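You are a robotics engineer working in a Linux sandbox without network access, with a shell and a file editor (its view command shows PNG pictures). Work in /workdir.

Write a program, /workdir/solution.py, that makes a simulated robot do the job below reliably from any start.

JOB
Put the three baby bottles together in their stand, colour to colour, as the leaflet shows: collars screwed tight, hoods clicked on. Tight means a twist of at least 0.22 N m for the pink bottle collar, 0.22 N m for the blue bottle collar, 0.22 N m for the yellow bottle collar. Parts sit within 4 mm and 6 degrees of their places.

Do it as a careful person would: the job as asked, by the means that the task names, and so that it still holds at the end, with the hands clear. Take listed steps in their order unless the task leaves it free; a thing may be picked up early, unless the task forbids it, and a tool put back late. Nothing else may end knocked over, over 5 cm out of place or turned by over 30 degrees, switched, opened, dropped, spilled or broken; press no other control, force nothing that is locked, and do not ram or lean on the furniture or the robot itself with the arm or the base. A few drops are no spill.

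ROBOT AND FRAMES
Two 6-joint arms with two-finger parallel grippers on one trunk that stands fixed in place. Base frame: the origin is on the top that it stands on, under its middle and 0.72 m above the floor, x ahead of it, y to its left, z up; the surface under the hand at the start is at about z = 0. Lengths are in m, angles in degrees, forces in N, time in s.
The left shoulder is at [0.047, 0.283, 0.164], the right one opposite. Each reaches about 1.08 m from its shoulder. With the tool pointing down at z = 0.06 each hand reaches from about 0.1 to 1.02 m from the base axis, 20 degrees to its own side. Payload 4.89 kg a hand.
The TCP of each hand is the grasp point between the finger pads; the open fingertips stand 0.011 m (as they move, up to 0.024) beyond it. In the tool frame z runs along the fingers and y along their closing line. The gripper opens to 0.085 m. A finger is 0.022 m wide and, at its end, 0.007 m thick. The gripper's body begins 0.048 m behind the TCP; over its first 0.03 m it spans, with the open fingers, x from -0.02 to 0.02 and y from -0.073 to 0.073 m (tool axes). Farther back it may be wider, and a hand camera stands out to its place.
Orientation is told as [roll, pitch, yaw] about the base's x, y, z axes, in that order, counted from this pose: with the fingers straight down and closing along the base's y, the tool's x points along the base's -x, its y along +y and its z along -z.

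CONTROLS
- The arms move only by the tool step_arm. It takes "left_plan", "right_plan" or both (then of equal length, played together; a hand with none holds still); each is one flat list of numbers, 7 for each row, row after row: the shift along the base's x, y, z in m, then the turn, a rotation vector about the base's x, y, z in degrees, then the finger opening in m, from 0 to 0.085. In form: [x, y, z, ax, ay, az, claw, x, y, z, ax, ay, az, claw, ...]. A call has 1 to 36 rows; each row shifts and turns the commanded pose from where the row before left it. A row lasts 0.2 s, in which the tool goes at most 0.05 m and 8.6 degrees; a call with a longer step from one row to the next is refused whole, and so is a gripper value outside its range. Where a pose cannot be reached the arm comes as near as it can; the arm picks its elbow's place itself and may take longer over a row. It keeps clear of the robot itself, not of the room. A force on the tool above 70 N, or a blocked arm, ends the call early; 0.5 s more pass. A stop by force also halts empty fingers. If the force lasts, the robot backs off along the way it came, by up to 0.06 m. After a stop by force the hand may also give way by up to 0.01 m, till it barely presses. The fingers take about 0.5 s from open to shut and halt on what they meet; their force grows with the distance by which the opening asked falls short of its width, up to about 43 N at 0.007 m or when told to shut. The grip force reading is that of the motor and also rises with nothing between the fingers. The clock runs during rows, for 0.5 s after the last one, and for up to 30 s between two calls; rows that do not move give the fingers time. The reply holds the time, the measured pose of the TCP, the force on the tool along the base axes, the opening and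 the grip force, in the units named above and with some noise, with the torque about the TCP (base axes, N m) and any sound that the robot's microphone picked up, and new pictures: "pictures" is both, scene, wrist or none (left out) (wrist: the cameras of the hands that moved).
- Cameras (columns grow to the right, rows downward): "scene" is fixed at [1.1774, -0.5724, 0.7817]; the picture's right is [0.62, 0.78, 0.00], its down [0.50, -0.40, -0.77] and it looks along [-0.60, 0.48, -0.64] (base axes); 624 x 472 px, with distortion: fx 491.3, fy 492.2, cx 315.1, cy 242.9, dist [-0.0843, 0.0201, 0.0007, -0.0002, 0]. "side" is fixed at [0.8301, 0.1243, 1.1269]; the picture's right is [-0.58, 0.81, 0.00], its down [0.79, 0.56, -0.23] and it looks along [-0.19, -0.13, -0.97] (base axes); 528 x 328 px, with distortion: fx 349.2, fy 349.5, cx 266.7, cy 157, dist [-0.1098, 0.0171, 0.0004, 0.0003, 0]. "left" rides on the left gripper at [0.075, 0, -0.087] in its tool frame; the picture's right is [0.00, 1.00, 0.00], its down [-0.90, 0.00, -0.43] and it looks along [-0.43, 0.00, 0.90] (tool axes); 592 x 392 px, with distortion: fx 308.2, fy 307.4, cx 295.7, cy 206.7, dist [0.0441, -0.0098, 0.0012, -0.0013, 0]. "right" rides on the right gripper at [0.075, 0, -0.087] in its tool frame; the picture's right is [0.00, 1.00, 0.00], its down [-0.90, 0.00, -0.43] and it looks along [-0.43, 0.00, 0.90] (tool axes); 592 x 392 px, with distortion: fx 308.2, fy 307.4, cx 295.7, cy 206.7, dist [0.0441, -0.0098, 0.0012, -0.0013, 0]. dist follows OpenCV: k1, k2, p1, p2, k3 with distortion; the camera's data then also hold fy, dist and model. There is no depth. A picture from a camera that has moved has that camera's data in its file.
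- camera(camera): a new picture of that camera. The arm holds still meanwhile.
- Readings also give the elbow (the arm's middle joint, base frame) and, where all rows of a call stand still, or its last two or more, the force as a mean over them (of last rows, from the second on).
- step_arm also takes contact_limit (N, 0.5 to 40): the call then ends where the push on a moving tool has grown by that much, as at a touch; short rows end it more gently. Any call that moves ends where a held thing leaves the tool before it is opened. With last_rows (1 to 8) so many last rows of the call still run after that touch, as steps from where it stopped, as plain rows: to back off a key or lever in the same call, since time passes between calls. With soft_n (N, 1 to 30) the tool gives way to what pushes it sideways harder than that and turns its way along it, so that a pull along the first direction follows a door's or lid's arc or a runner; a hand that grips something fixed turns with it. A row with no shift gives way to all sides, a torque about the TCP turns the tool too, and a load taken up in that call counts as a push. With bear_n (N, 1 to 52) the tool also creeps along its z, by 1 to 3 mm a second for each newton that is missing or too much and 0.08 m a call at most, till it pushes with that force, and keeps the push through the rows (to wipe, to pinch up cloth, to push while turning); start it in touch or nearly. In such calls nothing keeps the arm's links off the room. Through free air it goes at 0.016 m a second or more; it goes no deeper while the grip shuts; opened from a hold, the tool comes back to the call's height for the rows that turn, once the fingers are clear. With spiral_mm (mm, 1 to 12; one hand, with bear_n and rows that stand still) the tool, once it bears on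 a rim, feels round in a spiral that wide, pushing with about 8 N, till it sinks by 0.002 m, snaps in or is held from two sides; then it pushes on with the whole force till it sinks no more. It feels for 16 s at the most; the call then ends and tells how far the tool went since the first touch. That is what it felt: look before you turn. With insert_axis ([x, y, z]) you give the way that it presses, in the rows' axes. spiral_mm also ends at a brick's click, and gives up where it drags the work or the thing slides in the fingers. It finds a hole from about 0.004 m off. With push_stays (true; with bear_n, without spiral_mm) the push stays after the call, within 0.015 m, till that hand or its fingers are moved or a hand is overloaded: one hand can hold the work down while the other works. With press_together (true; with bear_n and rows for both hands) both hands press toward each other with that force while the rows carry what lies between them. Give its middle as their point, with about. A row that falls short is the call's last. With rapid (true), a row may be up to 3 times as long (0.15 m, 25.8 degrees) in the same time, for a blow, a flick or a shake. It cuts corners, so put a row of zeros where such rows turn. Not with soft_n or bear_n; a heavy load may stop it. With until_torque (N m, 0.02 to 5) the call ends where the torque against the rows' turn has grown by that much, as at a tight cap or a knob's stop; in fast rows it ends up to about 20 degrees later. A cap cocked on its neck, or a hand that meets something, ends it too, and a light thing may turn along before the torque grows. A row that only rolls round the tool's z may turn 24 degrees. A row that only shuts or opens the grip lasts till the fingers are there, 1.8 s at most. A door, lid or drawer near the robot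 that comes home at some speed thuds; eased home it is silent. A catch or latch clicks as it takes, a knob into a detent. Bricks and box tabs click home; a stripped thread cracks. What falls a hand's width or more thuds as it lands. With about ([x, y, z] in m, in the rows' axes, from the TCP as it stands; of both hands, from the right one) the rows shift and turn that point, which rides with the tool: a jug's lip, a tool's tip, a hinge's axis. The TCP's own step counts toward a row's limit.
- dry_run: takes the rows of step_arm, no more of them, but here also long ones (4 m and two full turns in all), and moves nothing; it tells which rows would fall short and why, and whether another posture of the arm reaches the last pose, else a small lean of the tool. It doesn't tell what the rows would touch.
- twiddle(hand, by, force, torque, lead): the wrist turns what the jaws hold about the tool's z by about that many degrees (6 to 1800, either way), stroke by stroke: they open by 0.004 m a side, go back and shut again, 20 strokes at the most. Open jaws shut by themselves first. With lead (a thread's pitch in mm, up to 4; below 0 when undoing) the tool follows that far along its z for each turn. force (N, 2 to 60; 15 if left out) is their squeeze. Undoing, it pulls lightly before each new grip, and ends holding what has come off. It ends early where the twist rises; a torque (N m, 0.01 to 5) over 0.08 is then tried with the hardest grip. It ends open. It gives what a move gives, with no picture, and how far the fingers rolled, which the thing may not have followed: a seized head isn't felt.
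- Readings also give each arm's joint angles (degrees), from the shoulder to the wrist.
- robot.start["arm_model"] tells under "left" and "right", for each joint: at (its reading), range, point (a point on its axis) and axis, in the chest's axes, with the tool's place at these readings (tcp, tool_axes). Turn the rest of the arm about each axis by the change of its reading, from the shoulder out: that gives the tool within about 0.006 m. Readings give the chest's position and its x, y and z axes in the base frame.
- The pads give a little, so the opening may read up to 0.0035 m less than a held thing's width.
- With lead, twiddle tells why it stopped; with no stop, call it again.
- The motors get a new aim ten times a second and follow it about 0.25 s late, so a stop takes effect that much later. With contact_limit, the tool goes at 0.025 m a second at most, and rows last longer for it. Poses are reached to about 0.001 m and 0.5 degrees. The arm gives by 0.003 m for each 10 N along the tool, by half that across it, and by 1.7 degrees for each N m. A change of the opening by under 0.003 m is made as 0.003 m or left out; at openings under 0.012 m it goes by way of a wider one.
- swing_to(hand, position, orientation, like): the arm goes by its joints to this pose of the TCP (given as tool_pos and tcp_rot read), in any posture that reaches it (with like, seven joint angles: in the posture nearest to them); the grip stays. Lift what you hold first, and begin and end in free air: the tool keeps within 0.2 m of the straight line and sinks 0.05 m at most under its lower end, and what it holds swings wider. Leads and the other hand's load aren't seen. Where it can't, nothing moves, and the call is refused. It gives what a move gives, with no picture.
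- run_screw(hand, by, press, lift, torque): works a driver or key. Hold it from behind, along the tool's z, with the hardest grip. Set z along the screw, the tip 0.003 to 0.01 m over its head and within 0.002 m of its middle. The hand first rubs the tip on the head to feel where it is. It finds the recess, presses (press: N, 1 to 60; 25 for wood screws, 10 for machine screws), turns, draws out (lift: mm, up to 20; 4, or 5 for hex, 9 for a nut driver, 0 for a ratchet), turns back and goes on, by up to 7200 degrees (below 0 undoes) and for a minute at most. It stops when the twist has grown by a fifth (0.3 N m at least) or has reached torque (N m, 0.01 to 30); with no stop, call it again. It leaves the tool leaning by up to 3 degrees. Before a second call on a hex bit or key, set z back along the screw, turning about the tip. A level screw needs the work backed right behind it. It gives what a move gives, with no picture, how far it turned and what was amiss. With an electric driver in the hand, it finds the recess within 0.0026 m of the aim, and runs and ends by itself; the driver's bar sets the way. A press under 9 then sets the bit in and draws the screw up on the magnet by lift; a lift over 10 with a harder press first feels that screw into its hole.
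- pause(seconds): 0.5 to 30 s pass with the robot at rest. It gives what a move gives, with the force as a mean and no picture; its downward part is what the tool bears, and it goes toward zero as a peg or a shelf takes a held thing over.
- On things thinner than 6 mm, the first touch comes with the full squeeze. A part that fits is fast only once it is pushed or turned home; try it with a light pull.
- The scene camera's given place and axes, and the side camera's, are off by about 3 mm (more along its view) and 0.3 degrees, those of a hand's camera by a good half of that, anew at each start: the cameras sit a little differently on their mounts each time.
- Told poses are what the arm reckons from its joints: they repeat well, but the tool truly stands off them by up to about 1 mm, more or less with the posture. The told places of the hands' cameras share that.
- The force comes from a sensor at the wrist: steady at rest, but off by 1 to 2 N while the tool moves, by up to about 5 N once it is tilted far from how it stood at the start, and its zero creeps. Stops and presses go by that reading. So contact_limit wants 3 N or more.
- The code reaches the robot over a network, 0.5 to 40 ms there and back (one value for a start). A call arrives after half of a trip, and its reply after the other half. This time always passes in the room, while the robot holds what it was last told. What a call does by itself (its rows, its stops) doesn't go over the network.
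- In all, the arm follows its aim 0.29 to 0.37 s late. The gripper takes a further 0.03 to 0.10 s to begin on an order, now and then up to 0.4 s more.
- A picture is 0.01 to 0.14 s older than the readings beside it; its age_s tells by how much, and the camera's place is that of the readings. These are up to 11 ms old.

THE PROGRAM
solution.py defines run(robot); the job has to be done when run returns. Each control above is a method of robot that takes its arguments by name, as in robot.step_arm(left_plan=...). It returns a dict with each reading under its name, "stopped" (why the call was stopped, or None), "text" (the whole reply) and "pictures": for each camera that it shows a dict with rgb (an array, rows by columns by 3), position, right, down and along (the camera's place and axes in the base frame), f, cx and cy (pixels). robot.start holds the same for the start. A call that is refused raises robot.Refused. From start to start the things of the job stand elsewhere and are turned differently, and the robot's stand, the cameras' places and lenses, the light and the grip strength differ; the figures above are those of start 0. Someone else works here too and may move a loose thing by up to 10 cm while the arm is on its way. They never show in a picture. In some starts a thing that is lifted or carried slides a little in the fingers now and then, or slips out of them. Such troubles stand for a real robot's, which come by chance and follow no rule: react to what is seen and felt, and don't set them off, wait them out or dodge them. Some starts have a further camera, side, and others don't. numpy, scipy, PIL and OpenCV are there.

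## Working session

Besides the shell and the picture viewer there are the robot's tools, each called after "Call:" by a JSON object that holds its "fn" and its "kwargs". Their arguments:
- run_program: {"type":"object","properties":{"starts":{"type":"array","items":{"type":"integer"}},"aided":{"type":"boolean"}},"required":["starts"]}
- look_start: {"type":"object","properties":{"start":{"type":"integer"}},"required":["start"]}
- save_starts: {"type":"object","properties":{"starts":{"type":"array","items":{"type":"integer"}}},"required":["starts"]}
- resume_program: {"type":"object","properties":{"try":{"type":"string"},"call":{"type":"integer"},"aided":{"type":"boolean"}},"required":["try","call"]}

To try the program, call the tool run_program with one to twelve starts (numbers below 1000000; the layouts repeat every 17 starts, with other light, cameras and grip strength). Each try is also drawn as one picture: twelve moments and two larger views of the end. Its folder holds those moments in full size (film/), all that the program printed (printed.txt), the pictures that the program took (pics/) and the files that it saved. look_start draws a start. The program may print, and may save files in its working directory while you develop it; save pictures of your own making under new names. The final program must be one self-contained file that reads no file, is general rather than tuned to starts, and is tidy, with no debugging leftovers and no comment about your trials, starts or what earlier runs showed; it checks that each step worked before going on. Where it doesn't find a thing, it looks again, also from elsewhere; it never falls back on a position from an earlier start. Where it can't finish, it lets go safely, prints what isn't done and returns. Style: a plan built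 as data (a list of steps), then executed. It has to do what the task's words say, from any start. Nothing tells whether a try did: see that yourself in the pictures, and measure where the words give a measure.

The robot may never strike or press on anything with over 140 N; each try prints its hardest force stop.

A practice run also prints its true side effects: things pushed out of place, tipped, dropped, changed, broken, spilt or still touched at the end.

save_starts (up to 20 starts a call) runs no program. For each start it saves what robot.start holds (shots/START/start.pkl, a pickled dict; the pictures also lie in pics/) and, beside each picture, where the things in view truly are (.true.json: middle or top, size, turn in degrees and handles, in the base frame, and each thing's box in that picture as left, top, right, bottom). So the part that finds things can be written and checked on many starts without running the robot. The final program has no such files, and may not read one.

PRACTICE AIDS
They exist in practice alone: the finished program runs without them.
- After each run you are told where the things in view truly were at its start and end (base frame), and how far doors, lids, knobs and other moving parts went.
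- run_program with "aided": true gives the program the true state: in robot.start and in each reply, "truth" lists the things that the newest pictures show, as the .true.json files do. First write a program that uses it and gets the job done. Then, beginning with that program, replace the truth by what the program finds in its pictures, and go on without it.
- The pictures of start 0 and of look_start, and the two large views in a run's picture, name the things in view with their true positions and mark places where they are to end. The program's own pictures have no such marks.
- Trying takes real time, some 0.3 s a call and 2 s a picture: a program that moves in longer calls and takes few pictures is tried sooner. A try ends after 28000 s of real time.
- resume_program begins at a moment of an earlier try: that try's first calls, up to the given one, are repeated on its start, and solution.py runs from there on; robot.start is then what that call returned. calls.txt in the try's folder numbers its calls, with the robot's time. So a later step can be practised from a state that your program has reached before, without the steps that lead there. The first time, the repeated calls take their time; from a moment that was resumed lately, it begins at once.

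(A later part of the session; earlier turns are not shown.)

Call:
{"fn": "run_program", "kwargs": {"starts": [5], "aided": true}}

```text
start 5: the program ran to its end; ended at 122 s after 71 calls; force stops 0; side effects: none; picture: runs/017_start5/film.png
truly, at the start (base frame, m): bottle stand middle [0.439, -0.03, 0.011], turned 82.0 degrees; pink feeding bottle middle [0.369, -0.215, 0.059], turned 133.0 degrees; vent tube middle [0.377, -0.385, 0.021], turned -17.0 degrees; bottle teat middle [0.584, -0.396, 0.027], turned 92.0 degrees; blue feeding bottle middle [0.566, -0.33, 0.059], turned 175.0 degrees; vent tube middle [0.491, -0.318, 0.05], turned 92.0 degrees; bottle teat middle [0.646, -0.384, 0.021], turned -151.0 degrees; yellow feeding bottle middle [0.391, -0.322, 0.059], turned 92.0 degrees; vent tube middle [0.513, -0.243, 0.021], turned -31.0 degrees; bottle teat middle [0.635, -0.184, 0.021], turned -84.0 degrees; pink bottle collar middle [0.503, 0.401, 0.015], turned 52.0 degrees; pink bottle hood middle [0.351, 0.244, 0.027], turned -82.0 degrees; blue bottle collar middle [0.588, 0.374, 0.02], turned 49.0 degrees; blue bottle hood middle [0.47, 0.252, 0.031], turned -36.0 degrees; yellow bottle collar middle [0.609, 0.224, 0.02], turned 65.0 degrees; yellow bottle hood middle [0.415, 0.36, 0.031], turned -179.0 degrees
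truly, at the end (base frame, m): bottle stand middle [0.439, -0.03, 0.011], turned 82.0 degrees; pink feeding bottle middle [0.369, -0.215, 0.059], turned 133.0 degrees; vent tube middle [0.377, -0.385, 0.021], turned -17.0 degrees; bottle teat middle [0.584, -0.396, 0.027], turned 92.0 degrees; blue feeding bottle middle [0.568, -0.327, 0.059], turned 169.0 degrees; vent tube middle [0.491, -0.318, 0.05], turned 92.0 degrees; bottle teat middle [0.646, -0.384, 0.021], turned -151.0 degrees; yellow feeding bottle middle [0.391, -0.322, 0.059], turned 92.0 degrees; vent tube middle [0.513, -0.243, 0.021], turned -31.0 degrees; bottle teat middle [0.635, -0.184, 0.021], turned -84.0 degrees; pink bottle collar middle [0.503, 0.401, 0.015], turned 52.0 degrees; pink bottle hood middle [0.351, 0.244, 0.027], turned -82.0 degrees; blue bottle collar middle [0.588, 0.374, 0.02], turned 49.0 degrees; blue bottle hood middle [0.47, 0.252, 0.031], turned -36.0 degrees; yellow bottle collar middle [0.609, 0.224, 0.02], turned 65.0 degrees; yellow bottle hood middle [0.415, 0.36, 0.031], turned -179.0 degrees
```

```bash
cd /workdir && ls && wc -l src/*.py && cat src/a_head.py src/b_kin.py
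```

```text
build.py
colstat.py
dev.py
dev_close.py
dev_log.py
dev_survey.py
ed.py
lib0.py
mont.py
pics
runs
shots
solution.py
src
start0
t2.py
t3.py
t4.py
t5.py
t_kin.py
v
vis0.py
  159 src/a_head.py
  138 src/b_kin.py
  156 src/c_shapes.py
  288 src/d_vision.py
  231 src/e_arm.py
  123 src/f_find.py
 1095 total
"""Assemble three baby bottles in their stand, in the order of the leaflet.

The hand cameras survey the table, and known shapes are fitted to the pictures. Every move is
checked against that model of the table. Each part is measured before it is gripped, in the
hand, and again after it has been put in place. Lengths are in metres, angles in degrees.
"""
import itertools
from collections import namedtuple
from dataclasses import dataclass, replace
from functools import cached_property

import cv2
import numpy as np
from scipy import ndimage
from scipy.sparse.csgraph import dijkstra
from scipy.spatial.distance import cdist
from scipy.spatial.transform import Rotation

MM = 1e-3
UP = np.array([0.0, 0.0, 1.0])
TOOL_DOWN = np.diag([-1.0, 1.0, -1.0])
COLOURS = ("pink", "blue", "yellow")


class Trouble(Exception):
    """An attempt went wrong; another one may work."""


# ---------------------------------------------------------------------------- geometry

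def unit(v):
    return v / np.maximum(np.linalg.norm(v, axis=-1, keepdims=True), 1e-12)


def dot(a, b):
    return np.sum(a * b, axis=-1)


def norm(v):
    return np.linalg.norm(v, axis=-1)


def turn(rotation_vector):
    return Rotation.from_rotvec(rotation_vector, degrees=True).as_matrix()


def heading(angle):
    """Level unit vector at this angle from the base's x."""
    a = np.radians(angle)
    return np.stack([np.cos(a), np.sin(a), 0 * a], axis=-1)


def angle_between(a, b):
    return np.degrees(np.arctan2(norm(np.cross(a, b)), dot(a, b)))


def shortest_turn(a, b):
    """Smallest rotation that takes direction a to direction b."""
    return turn(unit(np.cross(a, b)) * angle_between(a, b))


def frame_around(axis):
    """Rotation matrix whose third column is the axis."""
    x = unit(np.cross(axis, UP if abs(axis[2]) < 0.9 else [0.0, -1.0, 0.0]))
    return np.column_stack([x, np.cross(axis, x), axis])


def tool_axes(yaw, pitch=0.0):
    """Tool orientation; a negative pitch tips the fingers away from the camera's side."""
    return turn(UP * yaw) @ turn([0.0, pitch, 0.0]) @ TOOL_DOWN


@dataclass
class Box:
    centre: np.ndarray
    axes: np.ndarray
    half: np.ndarray

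    def bounds(self):
        return self.centre, norm(self.half)

    def distance(self, points):
        q = np.abs((points - self.centre) @ self.axes) - self.half
        return norm(np.maximum(q, 0)) + np.minimum(q.max(axis=-1), 0)


@dataclass
class Cylinder:
    foot: np.ndarray
    axis: np.ndarray
    radius: float
    height: float

    def bounds(self):
        return self.foot + self.axis * self.height / 2, np.hypot(self.radius, self.height / 2)

    def distance(self, points):
        offset = points - self.foot
        along = offset @ self.axis
        out = np.sqrt(np.maximum(dot(offset, offset) - along ** 2, 0)) - self.radius
        over = np.abs(along - self.height / 2) - self.height / 2
        return (np.hypot(np.maximum(out, 0), np.maximum(over, 0))
                + np.minimum(np.maximum(out, over), 0))


@dataclass
class Capsule:
    start: np.ndarray
    end: np.ndarray
    radius: float

    def bounds(self):
        return (self.start + self.end) / 2, norm(self.end - self.start) / 2 + self.radius

    def distance(self, points):
        span = self.end - self.start
        share = np.clip(dot(points - self.start, span) / (dot(span, span) + 1e-12), 0, 1)
        return norm(points - self.start - share[..., None] * span) - self.radius


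@dataclass
class Spheres:
    centres: np.ndarray
    radii: np.ndarray

    def bounds(self):
        middle = self.centres.mean(axis=0)
        return middle, np.max(norm(self.centres - middle) + self.radii)

    def distance(self, points):
        return (cdist(points, self.centres) - self.radii).min(axis=1)


@dataclass
class Fence:
    """Upright walls round the place of work."""
    low: np.ndarray
    high: np.ndarray

    def bounds(self):
        return np.zeros(3), np.inf

    def distance(self, points):
        return np.minimum(points[..., :2] - self.low, self.high - points[..., :2]).min(axis=-1)


def clearance(centres, radii, obstacles, floor=0.0, horizon=0.04):
    """Least gap of each set of spheres to the floor and the obstacles, up to the horizon."""
    gap = centres[..., 2] - floor
    radii = np.broadcast_to(radii, gap.shape)
    squares = dot(centres, centres)
    for obstacle in obstacles:
        middle, reach = obstacle.bounds()
        near = squares - 2 * (centres @ middle) + middle @ middle < (radii + reach + horizon) ** 2
        if near.any():
            gap[near] = np.minimum(gap[near], obstacle.distance(centres[near]))
    return np.minimum((gap - radii).min(axis=-1), horizon)


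# ---------------------------------------------------------------------------- the robot's shape

FULL_OPEN = 0.085
CAMERA_AT = np.array([0.075, 0.0, -0.087])
MAST = (Cylinder(np.array([-0.01, 0.0, 0.0]), UP, 0.06, 0.15),
        Capsule(np.array([-0.01, 0.0, 0.1]), np.array([-0.01, 0.0, 1.0]), 0.04))


def fingertip(width):
    """How far the fingertips stand beyond the TCP at this opening."""
    return 0.0105 + np.sqrt(0.0571 ** 2 - (width / 2 - 0.0049) ** 2) - 0.043


def finger_shapes(width, side):
    """Points on one finger, and spheres along its linkage, as rows of x, y, z, radius."""
    inner, tip = width / 2, fingertip(width)
    pad = [(x, y, tip - back, 0) for back in (0, 0.009, 0.018, 0.028, 0.0375)
           for x in (-0.011, 0, 0.011) for y in (inner, inner + 0.0075)]
    pad += [(x, inner + 0.0135, tip - back, 0) for back in (0.005, 0.016, 0.027, 0.0375)
            for x in (-0.009, 0, 0.009)]
    elbow = (0.056 + 0.07 * width, -0.058 - 0.25 * width)
    chain = np.array([(inner + 0.009, tip - 0.046), (inner + 0.024, tip - 0.046), elbow,
                      (0.035, -0.08)])
    path = np.vstack([np.linspace(a, b, n, endpoint=False)
                      for a, b, n in zip(chain, chain[1:], (1, 5, 2))])
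    links = [(x, y, z, 0.009) for y, z in path for x in (-0.007, 0.007)]
    links += [(x, y, z, 0.007) for y, z in np.linspace(chain[0], (0.015, -0.06), 4)[1:]
              for x in (-0.012, 0.012)]
    return np.array(pad) * [1, side, 1, 1], np.array(links) * [1, side, 1, 1]


def hand_spheres(width):
    """The whole hand in the tool frame, as rows of x, y, z, radius."""
    palm = [(x, y, -0.055, 0.008) for x in (-0.01, 0.01) for y in (-0.014, 0, 0.014)]
    palm += [(0, y, z, 0.017) for y in (-0.024, 0, 0.024) for z in (-0.07, -0.09)]
    collar = [(*(0.027 * heading(a)[:2]), -0.109, 0.014) for a in range(0, 360, 45)]
    camera = [(0.079, 0, -0.096, 0.025), (0.05, 0, -0.113, 0.012),
              (-0.04, 0, -0.088, 0.021), (-0.04, 0, -0.105, 0.021)]
    fingers = [shape for side in (-1, 1) for shape in finger_shapes(width, side)]
    return np.vstack(fingers + [palm, collar, camera])


class Chain:
    """Kinematics of one arm, elbow up. A posture is: heading, lean of the upper arm, bend of
    the elbow, dip of the wrist, swing of the tool and its spin. Postures may be stacked."""

    LOW = np.array([-150.0, -55.0, 12.0, -95.0, 16.0, -171.0])
    HIGH = np.array([150.0, 100.0, 158.0, 130.0, 164.0, 171.0])
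    SPHERES_PER_LINK = (8, 22, 4, 14, 5, 5, 6)

    def __init__(self, model, chest):
        point = np.array(model["point"]) + chest
        across = np.array(model["axis"][1])
        offset = (point - point[0]) @ across
        flat = point - offset[:, None] * across
        tool_z = np.array(model["axis"][6])
        tcp = np.array(model["tcp"]) + chest
        self.base = point[0]
        self.shoulder_offset, self.wrist_offset = offset[1], offset[5]
        self.upper, self.fore = norm(flat[3] - flat[1]), norm(flat[4] - flat[3])
        self.wrist = abs((tcp - point[5]) @ np.array(model["axis"][5]))
        self.hand = abs((tcp - point[5]) @ tool_z)

    def solve(self, position, axes):
        """Postures for tool poses; rows of NaN where a pose is out of reach."""
        tool_x, tool_z = axes[..., 0], axes[..., 2]
        centre = position - self.hand * tool_z - self.base
        with np.errstate(invalid="ignore"):
            head = np.degrees(np.arctan2(centre[..., 1], centre[..., 0])
                              - np.arcsin(self.wrist_offset / norm(centre[..., :2])))
            ahead, across = heading(head), heading(head + 90)
            link = unit(np.cross(tool_z, across))
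            out = dot(centre - self.wrist * link, ahead)
            high = (centre - self.wrist * link)[..., 2]
            bend = np.arccos((out ** 2 + high ** 2 - self.upper ** 2 - self.fore ** 2)
                             / (2 * self.upper * self.fore))
        lean = np.arctan2(out, high) - np.arctan2(self.fore * np.sin(bend),
                                                  self.upper + self.fore * np.cos(bend))
        dip = np.arctan2(-link[..., 2], dot(link, ahead))
        spin = np.arctan2(-dot(tool_x, np.cross(tool_z, link)), -dot(tool_x, link))
        return np.stack([head, np.degrees(lean), np.degrees(bend), np.degrees(dip),
                         angle_between(tool_z, across), np.degrees(spin)], axis=-1)

    def slack(self, posture):
        """Degrees left to the nearest joint limit; negative beyond it or out of reach."""
        pitch = posture[..., 1] + posture[..., 2] - posture[..., 3]
        slack = np.minimum(np.minimum(posture - self.LOW, self.HIGH - posture).min(axis=-1),
                           np.minimum(pitch + 55, 260 - pitch))
        return np.nan_to_num(slack, nan=-1.0)

    def frames(self, posture):
        """The tool's position and axes, and the links as capsules."""
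        head, lean, bend, dip, swing, spin = np.moveaxis(np.radians(posture)[..., None], -2, 0)
        ahead, across = heading(posture[..., 0]), heading(posture[..., 0] + 90)
        elbow = self.base + self.upper * (np.sin(lean) * ahead + np.cos(lean) * UP)
        first = elbow + self.fore * (np.sin(lean + bend) * ahead + np.cos(lean + bend) * UP)
        link = np.cos(dip) * ahead - np.sin(dip) * UP
        second = first + self.wrist_offset * across
        third = second + self.wrist * link
        z = np.cos(swing) * across + np.sin(swing) * np.cross(across, link)
        x = -np.cos(spin) * link - np.sin(spin) * np.cross(z, link)
        side = self.shoulder_offset * across
        links = (Capsule(self.base + 0 * side, self.base + 1.15 * side, 0.06),
                 Capsule(self.base + side, elbow + side, 0.05),
                 Capsule(elbow + 1.15 * side, elbow, 0.064),
                 Capsule(elbow, first, 0.046),
                 Capsule(first - 0.15 * side, second, 0.048),
                 Capsule(second - 0.02 * link, third, 0.048),
                 Capsule(third - 0.02 * z, third + (self.hand - 0.128) * z, 0.044))
        return third + self.hand * z, np.stack([x, np.cross(z, x), z], axis=-1), links

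    def pedestal(self):
        return Cylinder(self.base * [1, 1, 0], UP, 0.078, 0.23)

    def link_spheres(self, links, which):
        links, counts = links[which], self.SPHERES_PER_LINK[which]
        centres = [np.linspace(link.start, link.end, count, axis=-2)
                   for link, count in zip(links, counts)]
        return np.concatenate(centres, axis=-2), np.repeat([link.radius for link in links], counts)

    def upper_clearance(self, links, obstacles):
        """The upper arm's place is known so well that its gap counts several times over."""
        return 4 * (clearance(*self.link_spheres(links, slice(2)), obstacles) - 0.002)

    def clearance(self, posture, spheres, obstacles, floor=0.0):
        """Least gap of the arm, with these spheres on its tool, to the room and to itself."""
        position, axes, links = self.frames(posture)
        hand = position[:, None] + spheres[:, :3] @ np.swapaxes(axes, 1, 2)
        gap = np.min([clearance(hand, spheres[:, 3], [*obstacles, self.pedestal()], floor),
                      clearance(*self.link_spheres(links, slice(2, None)), obstacles, floor),
                      self.upper_clearance(links, obstacles)], axis=0)
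        bulky = spheres[:, 3] > 0.0085
        for link in links[:2] + links[3:5]:
            own = Capsule(link.start[:, None], link.end[:, None], link.radius)
            gap = np.minimum(gap, (own.distance(hand[:, bulky]) - spheres[bulky, 3]).min(axis=1))
        return gap
```

```bash
cd /workdir && cat src/c_shapes.py
```

```text
# ---------------------------------------------------------------------------- the things

Outline = namedtuple("Outline", "tint pieces")   # convex pieces that show one tint together
Grip = namedtuple("Grip", "low depth width opening squeeze penalty")


def round_piece(*profile, centre=(0, 0)):
    """Points of a convex solid of revolution, from heights and radii in mm."""
    ring = heading(np.arange(0, 360, 10.0))
    return MM * np.vstack([radius * ring + [*centre, height] for height, radius in profile])


def block_piece(xs, ys, zs):
    return MM * np.array(list(itertools.product(xs, ys, zs)), float)


@dataclass(eq=False)
class Shape:
    """What is known of one kind of thing. Its origin is the middle of its foot."""
    name: str
    outlines: list              # the tint "own" stands for the thing's colour
    solids: list                # cylinders (from, to, radius) or blocks (ranges), in mm
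    grips: tuple = ()
    lies_at: float = 90.0       # tilt of a part that lies on its side
    seat: float = 0.0           # height of the foot when assembled
    hover: float = 0.0          # height of the foot from which it is lowered

    @property
    def height(self):
        return MM * max(solid[1] for solid in self.solids)

    @cached_property
    def points(self):
        return np.vstack([piece for outline in self.outlines for piece in outline.pieces])

    @cached_property
    def middle(self):
        return (self.points.min(axis=0) + self.points.max(axis=0)) / 2


def grip(*sizes, penalty=0.0):
    """In mm: the pads' lowest point on the part, how deep the part lies between them, its
    width there, and the openings asked for when coming and when holding."""
    return Grip(*(MM * np.array(sizes)), penalty)


BOTTLE = Shape("bottle",
               [Outline("pale", [round_piece((0, 24.5), (68, 25), (82, 16.5)),
                                 round_piece((82, 16.5), (98, 16.5))]),
                Outline("own", [round_piece((55, 25.2), (67, 25.2))])],
               [(0, 76, 25), (76, 98, 17)],
               (grip(45, 12, 50, 70, 0), grip(28, 12, 50, 70, 0, penalty=0.5)),
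               seat=0.005, hover=0.037)
VENT = Shape("vent",
             [Outline("teal", [round_piece((0, 4), (55, 4)), round_piece((54, 12), (63, 12.5)),
                               round_piece((63, 16.5), (66, 16.5)),
                               round_piece((66, 5.5), (79, 5.5))])],
             [(0, 54, 4), (54, 63, 12.5), (63, 66, 16.5), (66, 79, 5.5)],
             (grip(67.2, 6, 11, 30, 0),), lies_at=79, seat=0.039, hover=0.115)
TEAT = Shape("teat",
             [Outline("amber", [round_piece((0, 16.5), (3, 16.5)),
                                round_piece((3, 12.7), (12, 12.7), (22, 5)),
                                round_piece((20, 5), (30, 5.3), (33, 3))])],
             [(0, 3, 16.5), (3, 17, 12.7), (17, 33, 5.3)],
             (grip(5, 6, 25, 44, 20),), lies_at=112, seat=0.106, hover=0.132)
COLLAR = Shape("collar",
               [Outline("own", [round_piece((0, 24.5), (10, 24.5)),
                                round_piece((10, 21.5), (19, 21.5))])],
               [(0, 10, 24.5), (10, 19, 21.5)],
               (grip(2.5, 6, 48.5, 68, 0), grip(11, 6, 43, 64, 0, penalty=2.0)),
               seat=0.0925, hover=0.148)
HOOD = Shape("hood",
             [Outline("own", [round_piece((0, 25), (5, 25), (38, 23), (42, 20))]),
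              Outline("own", [round_piece((0, 25), (5, 25))])],
             [(0, 42, 25)],
             (grip(12, 8, 48.5, 68, 0),), seat=0.104, hover=0.148)

SOCKETS = {"pink": (-85, 6), "blue": (0, 6), "yellow": (85, 6)}
STAND = Shape("stand",
              [Outline("pale", [block_piece((-127.5, 127.5), (-42.5, 42.5), (0, 22))]),
               Outline("dark", [round_piece((22, 26.3), centre=c) for c in SOCKETS.values()]),
               *(Outline(colour, [block_piece((x - 18, x + 18), (-38, -26), (22,))])
                 for colour, (x, _) in SOCKETS.items())],
              [((-127.5, 127.5), (-42.5, 42.5), (0, 22))])
LEAFLET_LEAN = 58.0
LEAFLET = Shape("leaflet", [Outline("pale", [block_piece((-210, 210), (0, 297), (0,))])],
                [((-212, 212), (0, 299), (-6, 1)), ((-200, 200), (0, 120), (-110, 0))])
BOARD = Shape("board", [Outline("light", [block_piece((-139, 139), (-121, 121), (10,))])],
              [((-141, 141), (-123, 123), (-10, 10))])
POST = Shape("post", [Outline("dark", [round_piece((28, 4.5))])], [(0, 28, 11.5)])


@dataclass(eq=False)
class Thing:
    shape: Shape
    colour: str
    position: np.ndarray
    axes: np.ndarray
    support: float = 0.0        # how much of its outline the last pictures showed

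    def __str__(self):
        return f"{self.colour or ''} {self.shape.name}".strip()

    @property
    def axis(self):
        return self.axes[:, 2]

    @property
    def centre(self):
        return self.place(self.shape.middle)

    @property
    def lowest(self):
        return self.place(self.shape.points)[:, 2].min()

    @property
    def tilt(self):
        return angle_between(self.axis, UP)

    def place(self, points):
        return self.position + points @ self.axes.T

    def outlines(self):
        return [Outline(self.colour if tint == "own" else tint, [self.place(p) for p in pieces])
                for tint, pieces in self.shape.outlines]

    def carried(self, position, axes):
        """A copy of a thing that is given in a frame with this pose."""
        return replace(self, position=position + axes @ self.position, axes=axes @ self.axes)

    def seen_from(self, position, axes):
        """A copy that is given in a frame with this pose."""
        return self.carried(-position @ axes, axes.T)

    def moved(self, shift, rotation=np.eye(3)):
        """A copy, turned about its centre and shifted."""
        centre = self.centre
        return replace(self, position=centre + shift + rotation @ (self.position - centre),
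                       axes=rotation @ self.axes)

    def obstacles(self):
        solids = [MM * np.array(solid) for solid in self.shape.solids]
        return [Box(self.place(s.mean(axis=1)), self.axes, np.ptp(s, axis=1) / 2) if s.ndim == 2
                else Cylinder(self.position + s[0] * self.axis, self.axis, s[2], s[1] - s[0])
                for s in solids]

    def spheres(self):
        """A round part as rows of x, y, z, radius."""
        rows = []
        for low, high, radius in MM * np.array(self.shape.solids):
            size = min(radius, max((high - low) / 2, 0.003))
            ring = (radius - size) * heading(np.arange(0, 360, 30.0 if radius > size else 360))
            for height in np.linspace(low + size, high - size, int((high - low) / size)):
                rows += [(*point, 1.05 * size) for point in self.place(ring + height * UP)]
        return np.array(rows)
```

```bash
cd /workdir && cat src/d_vision.py
```

```text
# ---------------------------------------------------------------------------- pictures

# A tint is a stretch, from weak to strong, in the plane of log(red / green), log(green / blue).
TINTS = {"wood": ((0.22, 0.28), (0.33, 0.47)), "pale": ((0.1, 0.1), (-0.03, -0.03)),
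         "pink": ((0.36, -0.04), (1.0, -0.3)), "blue": ((-0.16, -0.2), (-0.9, -0.6)),
         "yellow": ((0.19, 0.62), (0.25, 1.7)), "teal": ((-0.4, 0.08), (-1.2, 0.08)),
         "amber": ((0.5, 1.1), (0.65, 2.3))}
TABLE_CHROMA = np.array([0.24, 0.31])


def chroma(rgb):
    logs = np.log(rgb + 8)
    return logs[..., :2] - logs[..., 1:]


def unlikeness(rgb, tint, weakest=0.0):
    """How far colours are from a tint, leaving out this share of its weak end."""
    if tint in ("dark", "light"):
        return (0.6 if tint == "dark" else -1.0) * np.log(rgb.min(axis=-1) + 20)
    weak, strong = np.array(TINTS[tint], np.float32)
    offset, span = chroma(rgb) - weak, strong - weak
    share = np.clip(offset @ span / (span @ span), weakest, 1)
    return norm(offset - share[..., None] * span)


class View:
    """One picture, with the pixels that the robot covers masked."""

    def __init__(self, picture, mount):
        self.mount = mount      # shift and turn from the camera's told pose to its true one
        self.told_position = np.array(picture["position"])
        self.told_axes = Rotation.from_matrix(
            np.column_stack([picture["right"], picture["down"], picture["along"]])).as_matrix()
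        self.focal = np.array([picture["f"], picture.get("fy", picture["f"])])
        self.middle = np.array([picture["cx"], picture["cy"]])
        self.distortion = picture.get("dist", np.zeros(5))
        self.rgb = self.balanced(cv2.GaussianBlur(picture["rgb"].astype(np.float32), (0, 0), 0.6))
        self.hidden = np.zeros(self.rgb.shape[:2], np.uint8)
        self.screens = []       # boxes that hide what lies behind them
        self.follow_mount()

    @staticmethod
    def balanced(rgb):
        """Take out the colour cast, going by the wood of the table."""
        seen, wood = chroma(rgb[::4, ::4]).reshape(-1, 2), TABLE_CHROMA
        for radius in (0.14, 0.1, 0.07):
            near = seen[norm(seen - wood) < radius]
            if len(near) > 0.05 * len(seen):
                wood = np.median(near, axis=0)
        red, blue = wood - TABLE_CHROMA
        return (rgb + 8) * np.exp([-red, 0, blue]).astype(np.float32) - 7.99

    def follow_mount(self):
        self.position = self.told_position + self.told_axes @ self.mount[:3]
        self.axes = self.told_axes @ turn(self.mount[3:])

    def local(self, points):
        return (points - self.position) @ self.axes

    def project(self, points):
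        local = self.local(points)
        x, y = np.moveaxis(local[..., :2] / np.maximum(local[..., 2:], 0.005), -1, 0)
        k1, k2, p1, p2, k3 = self.distortion
        r = np.minimum(x * x + y * y, 2.0)
        gain = 1 + r * (k1 + r * (k2 + r * k3)) + 2 * (p1 * np.clip(y, -2, 2)
                                                       + p2 * np.clip(x, -2, 2))
        return np.stack([x * gain + p2 * r, y * gain + p1 * r], -1) * self.focal + self.middle

    def hide(self, points, radii=0.0):
        """Mask the convex hull of these points or spheres."""
        depth = self.local(points)[:, 2]
        radii = np.broadcast_to(radii, depth.shape)
        ahead = depth > radii + 0.008
        if ahead.any():
            ring = heading(np.arange(0, 360, 30.0))
            rays = unit(points[ahead] - self.position)
            across = unit(np.cross(rays, self.axes[:, 1]))
            rims = points[ahead, None] + radii[ahead, None, None] * 1.05 * (
                ring[:, :1] * across[:, None] + ring[:, 1:2] * np.cross(rays, across)[:, None])
            hull = cv2.convexHull(self.project(rims).reshape(-1, 2).round().astype(np.int32))
            cv2.fillConvexPoly(self.hidden, hull, 1)
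            cv2.polylines(self.hidden, [hull], True, 1, 4)

    def sees(self, points, pixels):
        height, width = self.hidden.shape
        column, row = np.moveaxis(pixels.round().astype(int), -1, 0)
        seen = (column > 1) & (column < width - 2) & (row > 1) & (row < height - 2)
        seen[seen] = self.hidden[row[seen], column[seen]] == 0
        for screen in self.screens:
            eye = (self.position - screen.centre) @ screen.axes
            ends = (points - screen.centre) @ screen.axes
            share = eye[2] / (eye[2] - ends[..., 2] + 1e-9)
            through = eye[:2] + share[..., None] * (ends[..., :2] - eye[:2])
            seen &= ~((share > 0) & (share < 0.93) & (np.abs(through) < screen.half[:2]).all(-1))
        return seen

    def sample(self, pixels, image=None):
        return cv2.remap(self.rgb if image is None else image, pixels.astype(np.float32), None,
                         cv2.INTER_LINEAR, borderMode=cv2.BORDER_REPLICATE)

    def evidence(self):
        """For each tint, how surely each pixel shows it."""
        weights = np.exp(-(np.array([unlikeness(self.rgb, tint) for tint in TINTS]) / 0.12) ** 2)
        brightness = self.rgb.max(axis=-1)
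        shares = dict(zip(TINTS, weights / (weights.sum(axis=0) + 1e-4)
                          * np.clip(brightness / 25 - 1, 0, 1)))
        wood = shares["wood"] + 1e-3
        relative = brightness * cv2.blur(wood, (41, 41)) / cv2.blur(wood * (brightness + 1), (41, 41))
        return {**shares, "dark": np.clip(2.2 - 3 * relative, 0, 1),
                "light": wood * np.clip(5 * (relative - 1), -1, 1)}

    def trace(self, pieces, spacing):
        """Points along the outline of convex pieces, with their normals in the picture."""
        hulls = []
        for piece in pieces:
            local = self.local(piece)
            if local[:, 2].min() < 0.02:
                return np.zeros((0, 3)), np.zeros((0, 2))
            flat = self.focal * local[:, :2] / local[:, 2:]
            order = cv2.convexHull(flat.astype(np.float32), returnPoints=False)[:, 0]
            order = np.append(order, order[0])
            sides = np.diff(flat[order], axis=0)
            hulls.append((piece[order], flat[order], norm(sides), unit(sides[:, ::-1] * [1, -1])))
        points, normals = [], []
        for own in hulls:
            corners, flat, lengths, outward = own
            marks = np.append(0, np.cumsum(lengths))
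            along = np.arange(0, marks[-1], max(spacing, marks[-1] / 150))
            side = np.searchsorted(marks, along, side="right") - 1
            share = ((along - marks[side]) / lengths[side])[:, None]
            beyond = flat[side] + share * (flat[side + 1] - flat[side]) + 1.5 * outward[side]
            free = np.ones(len(side), bool)
            for other in hulls:
                if other is not own:
                    free &= (beyond @ other[3].T - dot(other[1][:-1], other[3])).max(axis=1) > 0
            points.append((corners[side] + share * (corners[side + 1] - corners[side]))[free])
            normals.append(outward[side][free])
        return np.vstack(points), np.vstack(normals)

    def edges(self, outline, reach):
        """For the visible points of an outline: how many pixels farther out the edge of its
        tint lies, within this reach (m), and how distinct that edge is."""
        points, normals = self.trace(outline.pieces, 2.5)
        pixels = self.project(points)
        seen = self.sees(points, pixels)
        if seen.sum() < 4:
            return None
        points, normals, pixels = points[seen], normals[seen], pixels[seen]
        span = int(np.clip(reach * self.focal[0] / np.median(self.local(points)[:, 2]), 2, 24))
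        steps = np.arange(-span - 3, span + 4)
        rgb = self.sample(pixels[:, None] + steps[:, None] * normals[:, None])
        unlike = unlikeness(rgb, outline.tint, weakest=0.35)
        contrast = np.clip((unlike[:, 4:] - unlike[:, :-4]) / 0.2, 0, 1)
        slope = norm(rgb[:, 3:-1] - rgb[:, 1:-3])
        merit = contrast * np.sqrt(slope) * np.exp(-0.5 * (steps[2:-2] / (span + 1)) ** 2)
        rows, best = np.arange(len(points)), 1 + merit[:, 1:-1].argmax(axis=1)
        before, peak, after = ((contrast * slope)[rows, best + k] for k in (-1, 0, 1))
        nudge = 0.5 * (after - before) / np.maximum(2 * peak - before - after, 1e-3)
        return Edges(points, normals, steps[2 + best] + np.clip(nudge, -1, 1),
                     contrast[rows, best], span)


Edges = namedtuple("Edges", "points normals offsets strength span")


class Volume:
    """The tints that several views agree on, in a grid of points over the table."""

    def __init__(self, views, step, levels, low=(-0.15, -0.75), high=(0.95, 0.75)):
        self.step, self.levels, self.low = step, np.asarray(levels), np.asarray(low)
        grid = np.stack(np.meshgrid(*(np.arange(a, b, step) for a, b in zip(low, high)), [0],
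                                    indexing="ij"), axis=-1)[:, :, 0].astype(np.float32)
        self.counts = np.zeros((len(levels), *grid.shape[:2]), np.float32)
        self.shares = {tint: self.counts.copy() for tint in (*TINTS, "dark", "light")}
        for view in views:
            evidence = view.evidence()
            for level, height in enumerate(levels):
                points = grid + height * UP
                pixels = view.project(points)
                seen = view.sees(points, pixels)
                self.counts[level] += seen
                for tint, image in evidence.items():
                    self.shares[tint][level] += seen * view.sample(pixels, image)
        for share in self.shares.values():
            share /= self.counts + 0.5

    def score(self, marks):
        """How well marks (tint, weight, points) fit when shifted to each place of the grid."""
        total = np.zeros(self.counts.shape[1:], np.float32)
        rows, columns = total.shape
        for tint, weight, points in marks:
            levels = np.abs(points[:, 2:] - self.levels).argmin(axis=1)
            for level, (i, j) in zip(levels, np.round(points[:, :2] / self.step).astype(int)):
                total[max(-i, 0):rows - max(i, 0), max(-j, 0):columns - max(j, 0)] += (
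                    self.shares[tint][level, max(i, 0):rows + min(i, 0),
                                      max(j, 0):columns + min(j, 0)] * (weight / len(points)))
        return total

    def search(self, things, marks_of, apart, least):
        """Good places for any of these poses of a thing, best first."""
        scores = np.array([self.score(marks_of(thing)) for thing in things])
        best = scores.max(axis=0)
        peaks = np.argwhere((best == ndimage.maximum_filter(best, int(2 * apart / self.step) + 1))
                            & (best > least))
        peaks = sorted(peaks, key=lambda peak: -best[tuple(peak)])[:30]
        return [replace(things[scores[:, i, j].argmax()], support=best[i, j])
                .moved([*(self.low + self.step * np.array([i, j])), 0]) for i, j in peaks]


# ---------------------------------------------------------------------------- fitting shapes

# How far a pose may be from its guess: along, then about, the three axes of a frame.
Leeway = namedtuple("Leeway", "spread frame", defaults=[np.eye(3)])
FREE = Leeway((0.03, 0.03, 0.012, 25, 25, 25))
LEVEL = Leeway((0.03, 0.03, 0.0003, 0.1, 0.1, 15))
LEANING = Leeway((0.03, 0.03, 0.002, 0.5, 0.5, 15))
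MOUNT_SPREAD = np.array([0.003, 0.003, 0.003, 0.3, 0.3, 0.3])
VIEW_SPREAD = 0.0005
WIDE = (0.012, 0.01, 0.008, 0.006, 0.004, 0.003, 0.002)     # how far edges are sought, by round


def pose_error(thing, guess, frame):
    spin = Rotation.from_matrix(thing.axes @ guess.axes.T).as_rotvec(degrees=True)
    return np.append((thing.centre - guess.centre) @ frame, spin @ frame)


def fit(guesses, leeways, views, reaches=(0.008, 0.006, 0.004, 0.002, 0.0015), calibrate=False):
    """Move things till their outlines lie on the edges in the views. Each view may be off by a
    little of its own; with calibrate, the mount that the views share is fitted as well."""
    things = list(guesses)
    first_view, size = 6 * len(things), 6 * len(things) + 3 * len(views) + 6
    spreads = np.concatenate([*(leeway.spread for leeway in leeways),
                              [VIEW_SPREAD] * 3 * len(views),
                              MOUNT_SPREAD * (1 if calibrate else 1e-4)])
    shifts = np.zeros((len(views), 3))
    for reach in reaches:
        slopes, gaps, weights, spans, owners = [], [], [], [], []
        for (t, thing), (v, view) in itertools.product(enumerate(things), enumerate(views)):
            centre = thing.centre
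            for outline in replace(thing, position=thing.position + shifts[v]).outlines():
                edges = view.edges(outline, reach)
                if edges is None:
                    continue
                local = view.local(edges.points)
                pull = edges.normals * view.focal / local[:, 2:]
                pull = np.column_stack([pull, -dot(pull, local[:, :2]) / local[:, 2]])
                push = pull @ view.axes.T
                rows = np.zeros((len(local), size))
                rows[:, 6 * t:6 * t + 3] = push @ leeways[t].frame
                rows[:, 6 * t + 3:6 * t + 6] = (np.radians(np.cross(edges.points - centre, push))
                                                @ leeways[t].frame)
                rows[:, first_view + 3 * v:first_view + 3 * v + 3] = push
                rows[:, -6:] = -np.hstack([pull, np.radians(np.cross(local, pull))])
                slopes.append(rows)
                gaps.append(edges.offsets)
                weights.append(edges.strength)
                spans.append(np.full(len(rows), edges.span))
                owners.append(np.full(len(rows), t))
        if not slopes:
            return [replace(thing, support=0.0) for thing in guesses]
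        slopes, gaps, weights, spans, owners = map(np.concatenate,
                                                   (slopes, gaps, weights, spans, owners))
        errors = np.concatenate([*(pose_error(thing, guess, leeway.frame) for thing, guess, leeway
                                   in zip(things, guesses, leeways)), shifts.ravel(),
                                 views[0].mount * calibrate])
        slopes, change = slopes * spreads, np.zeros(size)
        for tolerance in (0.6, 0.4, 0.25, 0.25):
            misfit = (gaps - slopes @ change) / np.maximum(tolerance * spans, 0.7)
            trust = weights / (1 + misfit ** 2) ** 2
            change = np.linalg.solve(slopes.T @ (trust[:, None] * slopes) + np.eye(size),
                                     slopes.T @ (trust * gaps) - errors / spreads)
        hits = weights * np.exp(-0.5 * (gaps - slopes @ change) ** 2)
        change *= spreads
        things = [replace(thing.moved(leeway.frame @ step[:3], turn(leeway.frame @ step[3:])),
                          support=hits[owners == t].sum() / ((owners == t).sum() + 8))
                  for t, (thing, leeway, step)
                  in enumerate(zip(things, leeways, change[:first_view].reshape(-1, 6)))]
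        shifts += change[first_view:-6].reshape(-1, 3)
        if calibrate:
            views[0].mount += change[-6:]
            for view in views:
                view.follow_mount()
    return things


def refit(thing, views, leeway=FREE, **options):
    return fit([thing], [leeway], views, **options)[0]
```

```bash
cd /workdir && cat src/e_arm.py
```

```text
# ---------------------------------------------------------------------------- moving an arm

CRUISE = 0.115          # away from its ends a way keeps above all that can stand on the table
MARGIN = 0.015          # least gap to obstacles on the way
JOINT_COST = np.array([1.0, 1.0, 0.7, 0.5, 0.5, 0.35])
JOINT_REACH = np.radians([0.9, 0.8, 0.6, 0.35, 0.3, 0.12])
AIM = np.array([-0.24, 0.0, 0.97])     # a line of sight that passes well clear of the fingers


class Arm:
    """One arm: its last readings, what it holds, and its moves."""

    def __init__(self, robot, side, things):
        self.robot, self.side, self.things = robot, side, things
        self.chain = Chain(robot.start["arm_model"][side], np.array(robot.start["chest position"]))
        self.other = None
        self.home = self.open_ground = None
        self.mount = np.zeros(6)
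        self.opening = FULL_OPEN
        self.held = None        # in the tool's frame
        self.random = np.random.default_rng(0)
        self.read(robot.start)

    def read(self, reply):
        def reading(name):
            return np.array(reply[f"{self.side}_{name}"])

        self.position = reading("tool_pos")
        self.axes = (Rotation.from_euler("xyz", reading("tcp_rot"), degrees=True).as_matrix()
                     @ TOOL_DOWN)
        self.force, self.torque = reading("ft_force"), reading("wrist_torque")
        self.width = float(np.clip(reading("gripper_width"), 0, FULL_OPEN))
        self.posture = self.chain.solve(self.position, self.axes)

    def load(self):
        """What it holds, in the base frame."""
        return self.held.carried(self.position, self.axes)

    def spheres(self):
        hand = hand_spheres(self.width)
        return hand if self.held is None else np.vstack([hand, self.held.spheres()])

    def body(self, posture=None, spheres=None):
        """This arm as obstacles for the other one."""
        position, axes, links = self.chain.frames(self.posture if posture is None else posture)
        spheres = self.spheres() if spheres is None else spheres
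        return [*links, self.chain.pedestal(),
                Spheres(position + spheres[:, :3] @ axes.T, spheres[:, 3])]

    def fixtures(self, without=()):
        """All that stands still; the room beyond the work is unknown, and is fenced off."""
        places = np.reshape([thing.position[:2] for thing in self.things], (-1, 2))
        fence = Fence(np.vstack([places - 0.17, [-0.26, -0.64]]).min(axis=0),
                      np.vstack([places + 0.17, [0.98, 0.64]]).max(axis=0))
        return [fence, *MAST, *(solid for thing in self.things if thing not in without
                                for solid in thing.obstacles())]

    def obstacles(self, without=()):
        return self.fixtures(without) + self.other.body()

    def gaps(self, postures, spheres, obstacles, floor=0.0):
        """Clearance of each posture; -1 where it is out of reach."""
        gaps = np.full(postures.shape[:-1], -1.0)
        valid = self.chain.slack(postures) > 0
        valid[valid] = self.open_ground[self.ground_cells(postures[valid])]
        if valid.any():
            gaps[valid] = self.chain.clearance(postures[valid], spheres, obstacles, floor)
        return gaps

    def ground_cells(self, postures):
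        return tuple(np.round((postures[..., :2] - Chain.LOW[:2]) / 2).astype(int).T)

    def settle_in(self):
        """Work out which headings and leans the upper arm can get to, and a place to rest."""
        grid = np.stack(np.meshgrid(*map(np.arange, Chain.LOW[:2], Chain.HIGH[:2] + 2, (2, 2)),
                                    90, 0, 90, 0, indexing="ij"), axis=-1)[:, :, 0, 0, 0, 0]
        gaps = self.chain.upper_clearance(self.chain.frames(grid)[2], self.fixtures())
        here = self.ground_cells(self.posture)
        regions, _ = ndimage.label(gaps > min(MARGIN, gaps[here] - 0.001))
        self.open_ground = regions == regions[here]
        outward = np.sign(self.chain.base[1])
        homes = np.array([[outward * head, lean, 65 - lean, 0, 90, 0]
                          for head in (40, 25, 10, -5, -20) for lean in (-30, -15, -45, 0)])
        gaps = self.gaps(homes, self.spheres(), self.fixtures())
        self.home = homes[np.argmax(np.minimum(gaps, MARGIN + 0.005))]

    # ---- rows

    def run(self, steps, still=0, **options):
        """Play steps of shift and turn; returns the last reply."""
        steps = np.vstack([np.reshape(steps, (-1, 6)), np.zeros((still, 6))])
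        rows = np.column_stack([steps, np.full(len(steps), self.opening)])
        for first in range(0, len(rows), 36):
            reply = self.robot.step_arm(
                **{f"{self.side}_plan": rows[first:first + 36].ravel().tolist()}, **options)
            self.read(reply)
            self.other.read(reply)
            if reply["stopped"]:
                break
        return reply

    def shift(self, shift=(0, 0, 0), spin=(0, 0, 0), pace=0.03, spin_pace=7.0, **options):
        """Move by this much, in a straight line and in rows of at most the pace."""
        count = int(max(norm(np.array(shift)) / pace, norm(np.array(spin)) / spin_pace)) + 1
        return self.run(np.tile(np.append(shift, spin) / count, (count, 1)), **options)

    def move(self, position, axes, **options):
        spin = Rotation.from_matrix(axes @ self.axes.T).as_rotvec(degrees=True)
        return self.shift(position - self.position, spin, **options)

    def set_opening(self, opening):
        self.opening = opening
        return self.run([], still=2)

    # ---- ways through the room

    def route(self, goal):
        """Postures to pass on a free way to the goal, or None."""
        spheres, obstacles = self.spheres(), self.obstacles()
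        ends = np.array([self.posture, goal])
        places, frames, _ = self.chain.frames(ends)
        end_gaps = self.chain.clearance(ends, spheres, obstacles)

        def free(a, b):
            postures = np.linspace(a, b, int(np.abs(a - b) @ JOINT_REACH / 0.02) + 2)
            away = norm(self.chain.frames(postures)[0][:, None, :2] - places[:, :2]).min(axis=1)
            floor = np.clip(1.5 * (away[:, None] - 0.04), 0, CRUISE)
            gone = np.abs(postures[:, None] - ends) @ JOINT_REACH
            needed = np.minimum(MARGIN, (end_gaps - 0.002 + 0.02 * gone).min(axis=1))
            return (self.chain.clearance(postures, spheres, obstacles, floor) >= needed).all()

        if free(*ends):
            return ends
        lifted = [self.chain.solve(place + lift * UP - back * frame[:, 2]
                                   - inward * unit(place - self.chain.base), frame)
                  for place, frame in zip(places, frames) for lift in (0, 0.08, 0.16, 0.26)
                  for back, inward in ((0, 0), (0.08, 0), (0, 0.1))]
        spots = self.random.uniform([0.1, -0.55, 0.28], [0.7, 0.55, 0.6], (120, 3))
        wrists = self.random.uniform([-180, -35], [180, 35], (120, 2))
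        extra = np.vstack([lifted, self.chain.solve(spots, np.array([tool_axes(*w)
                                                                     for w in wrists]))])
        extra = np.vstack([extra, *(np.hstack([extra[:24, :3], np.tile(end[3:], (24, 1))])
                                    for end in ends)])
        nodes = np.vstack([ends, extra[self.gaps(extra, spheres, obstacles) > MARGIN]])
        costs = cdist(nodes * JOINT_COST, nodes * JOINT_COST) + 5
        checked = set()
        for _ in range(300):
            lengths, before = dijkstra(costs, indices=1, return_predecessors=True)
            if np.isinf(lengths[0]):
                break
            way = [0]
            while way[-1] != 1:
                way.append(before[way[-1]])
            for a, b in zip(way, way[1:]):
                if (a, b) not in checked and not free(nodes[a], nodes[b]):
                    costs[a, b] = costs[b, a] = np.inf
                    break
                checked.add((a, b))
            else:
                return nodes[way]
        return None

    def follow(self, way):
        steps = []
        for a, b in zip(way, way[1:]):
            for count in itertools.count(2):
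                places, frames, _ = self.chain.frames(np.linspace(a, b, count))
                shifts = np.diff(places, axis=0)
                spins = Rotation.from_matrix(frames[1:] @ np.swapaxes(frames[:-1], 1, 2)) \
                    .as_rotvec(degrees=True)
                if norm(shifts).max() < 0.045 and norm(spins).max() < 8.3:
                    break
            steps.append(np.hstack([shifts, spins]))
        reply = self.run(np.vstack(steps), still=1)
        if reply["stopped"] or norm(self.position - places[-1]) > 0.006:
            raise Trouble(f"the {self.side} arm did not arrive: {reply['stopped']}")

    def travel(self, *goals):
        """Go to the first of these postures to which there is a way."""
        for goal in goals:
            way = self.route(goal)
            if way is not None:
                return self.follow(way)
        raise Trouble(f"the {self.side} arm finds no free way")

    def park(self):
        if np.abs(self.posture - self.home).max() > 2:
            self.travel(self.home)

    # ---- looking

    def view(self, picture, mount):
        view = View(picture, mount)
        view.screens = [thing.obstacles()[0] for thing in self.things if thing.shape is LEAFLET]
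        for arm in (self, self.other):
            *links, pedestal, _ = arm.body()
            for link in links[:-1 if mount is arm.mount else None]:
                view.hide(np.linspace(link.start, link.end, 8), link.radius)
            view.hide(np.linspace(pedestal.foot, pedestal.foot + 0.15 * UP, 3), pedestal.radius)
            shapes = [shape for side in (-1, 1) for shape in finger_shapes(arm.width, side)]
            bulk = hand_spheres(arm.width)[sum(map(len, shapes)):]
            for shape in shapes + ([] if mount is arm.mount else [bulk[:-4], *bulk[-4:, None]]):
                view.hide(arm.position + shape[:, :3] @ arm.axes.T, shape[:, 3])
        return view

    def picture(self):
        return self.view(self.robot.camera(camera=self.side)["pictures"][self.side], self.mount)

    def lookouts(self, target, distance, tilt, unlike=(), without=()):
        """Postures, best first, from which the camera sees the target from about this distance
        and tilt from the vertical, and from other sides than the given views."""
        frames = np.array([tool_axes(yaw, pitch) for yaw in range(0, 360, 15)
                           for pitch in (-50, -35, -20, -5, 14, 30, 45, 60, 75)] * 3)
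        distances = distance * np.repeat([1, 1.2, 1.45], len(frames) // 3)
        sights = frames @ unit(AIM)
        eyes = target - distances[:, None] * sights
        postures = self.chain.solve(eyes - frames @ CAMERA_AT, frames)
        costs = (norm((postures - self.posture) * JOINT_COST) + 400 * (distances / distance - 1)
                 + 4 * np.abs(angle_between(sights, -UP) - tilt))
        for view in unlike:
            apart = angle_between(sights, unit(target - view.position))
            costs += 6 * np.maximum(min(1.5 * tilt, 60) - apart, 0)
        lines = np.linspace(eyes, target - 0.04 * sights, 12, axis=1)
        good = ((self.gaps(postures, self.spheres(), self.obstacles(), CRUISE - MARGIN)
                 > MARGIN + 0.005) & (clearance(lines, 0.0, self.obstacles(without)) > 0.015))
        return postures[good][np.argsort(costs[good])], np.sort(costs[good])

    def look(self, *where, **how):
        self.travel(*self.lookouts(*where, **how)[0][:4])
        return self.picture()
```

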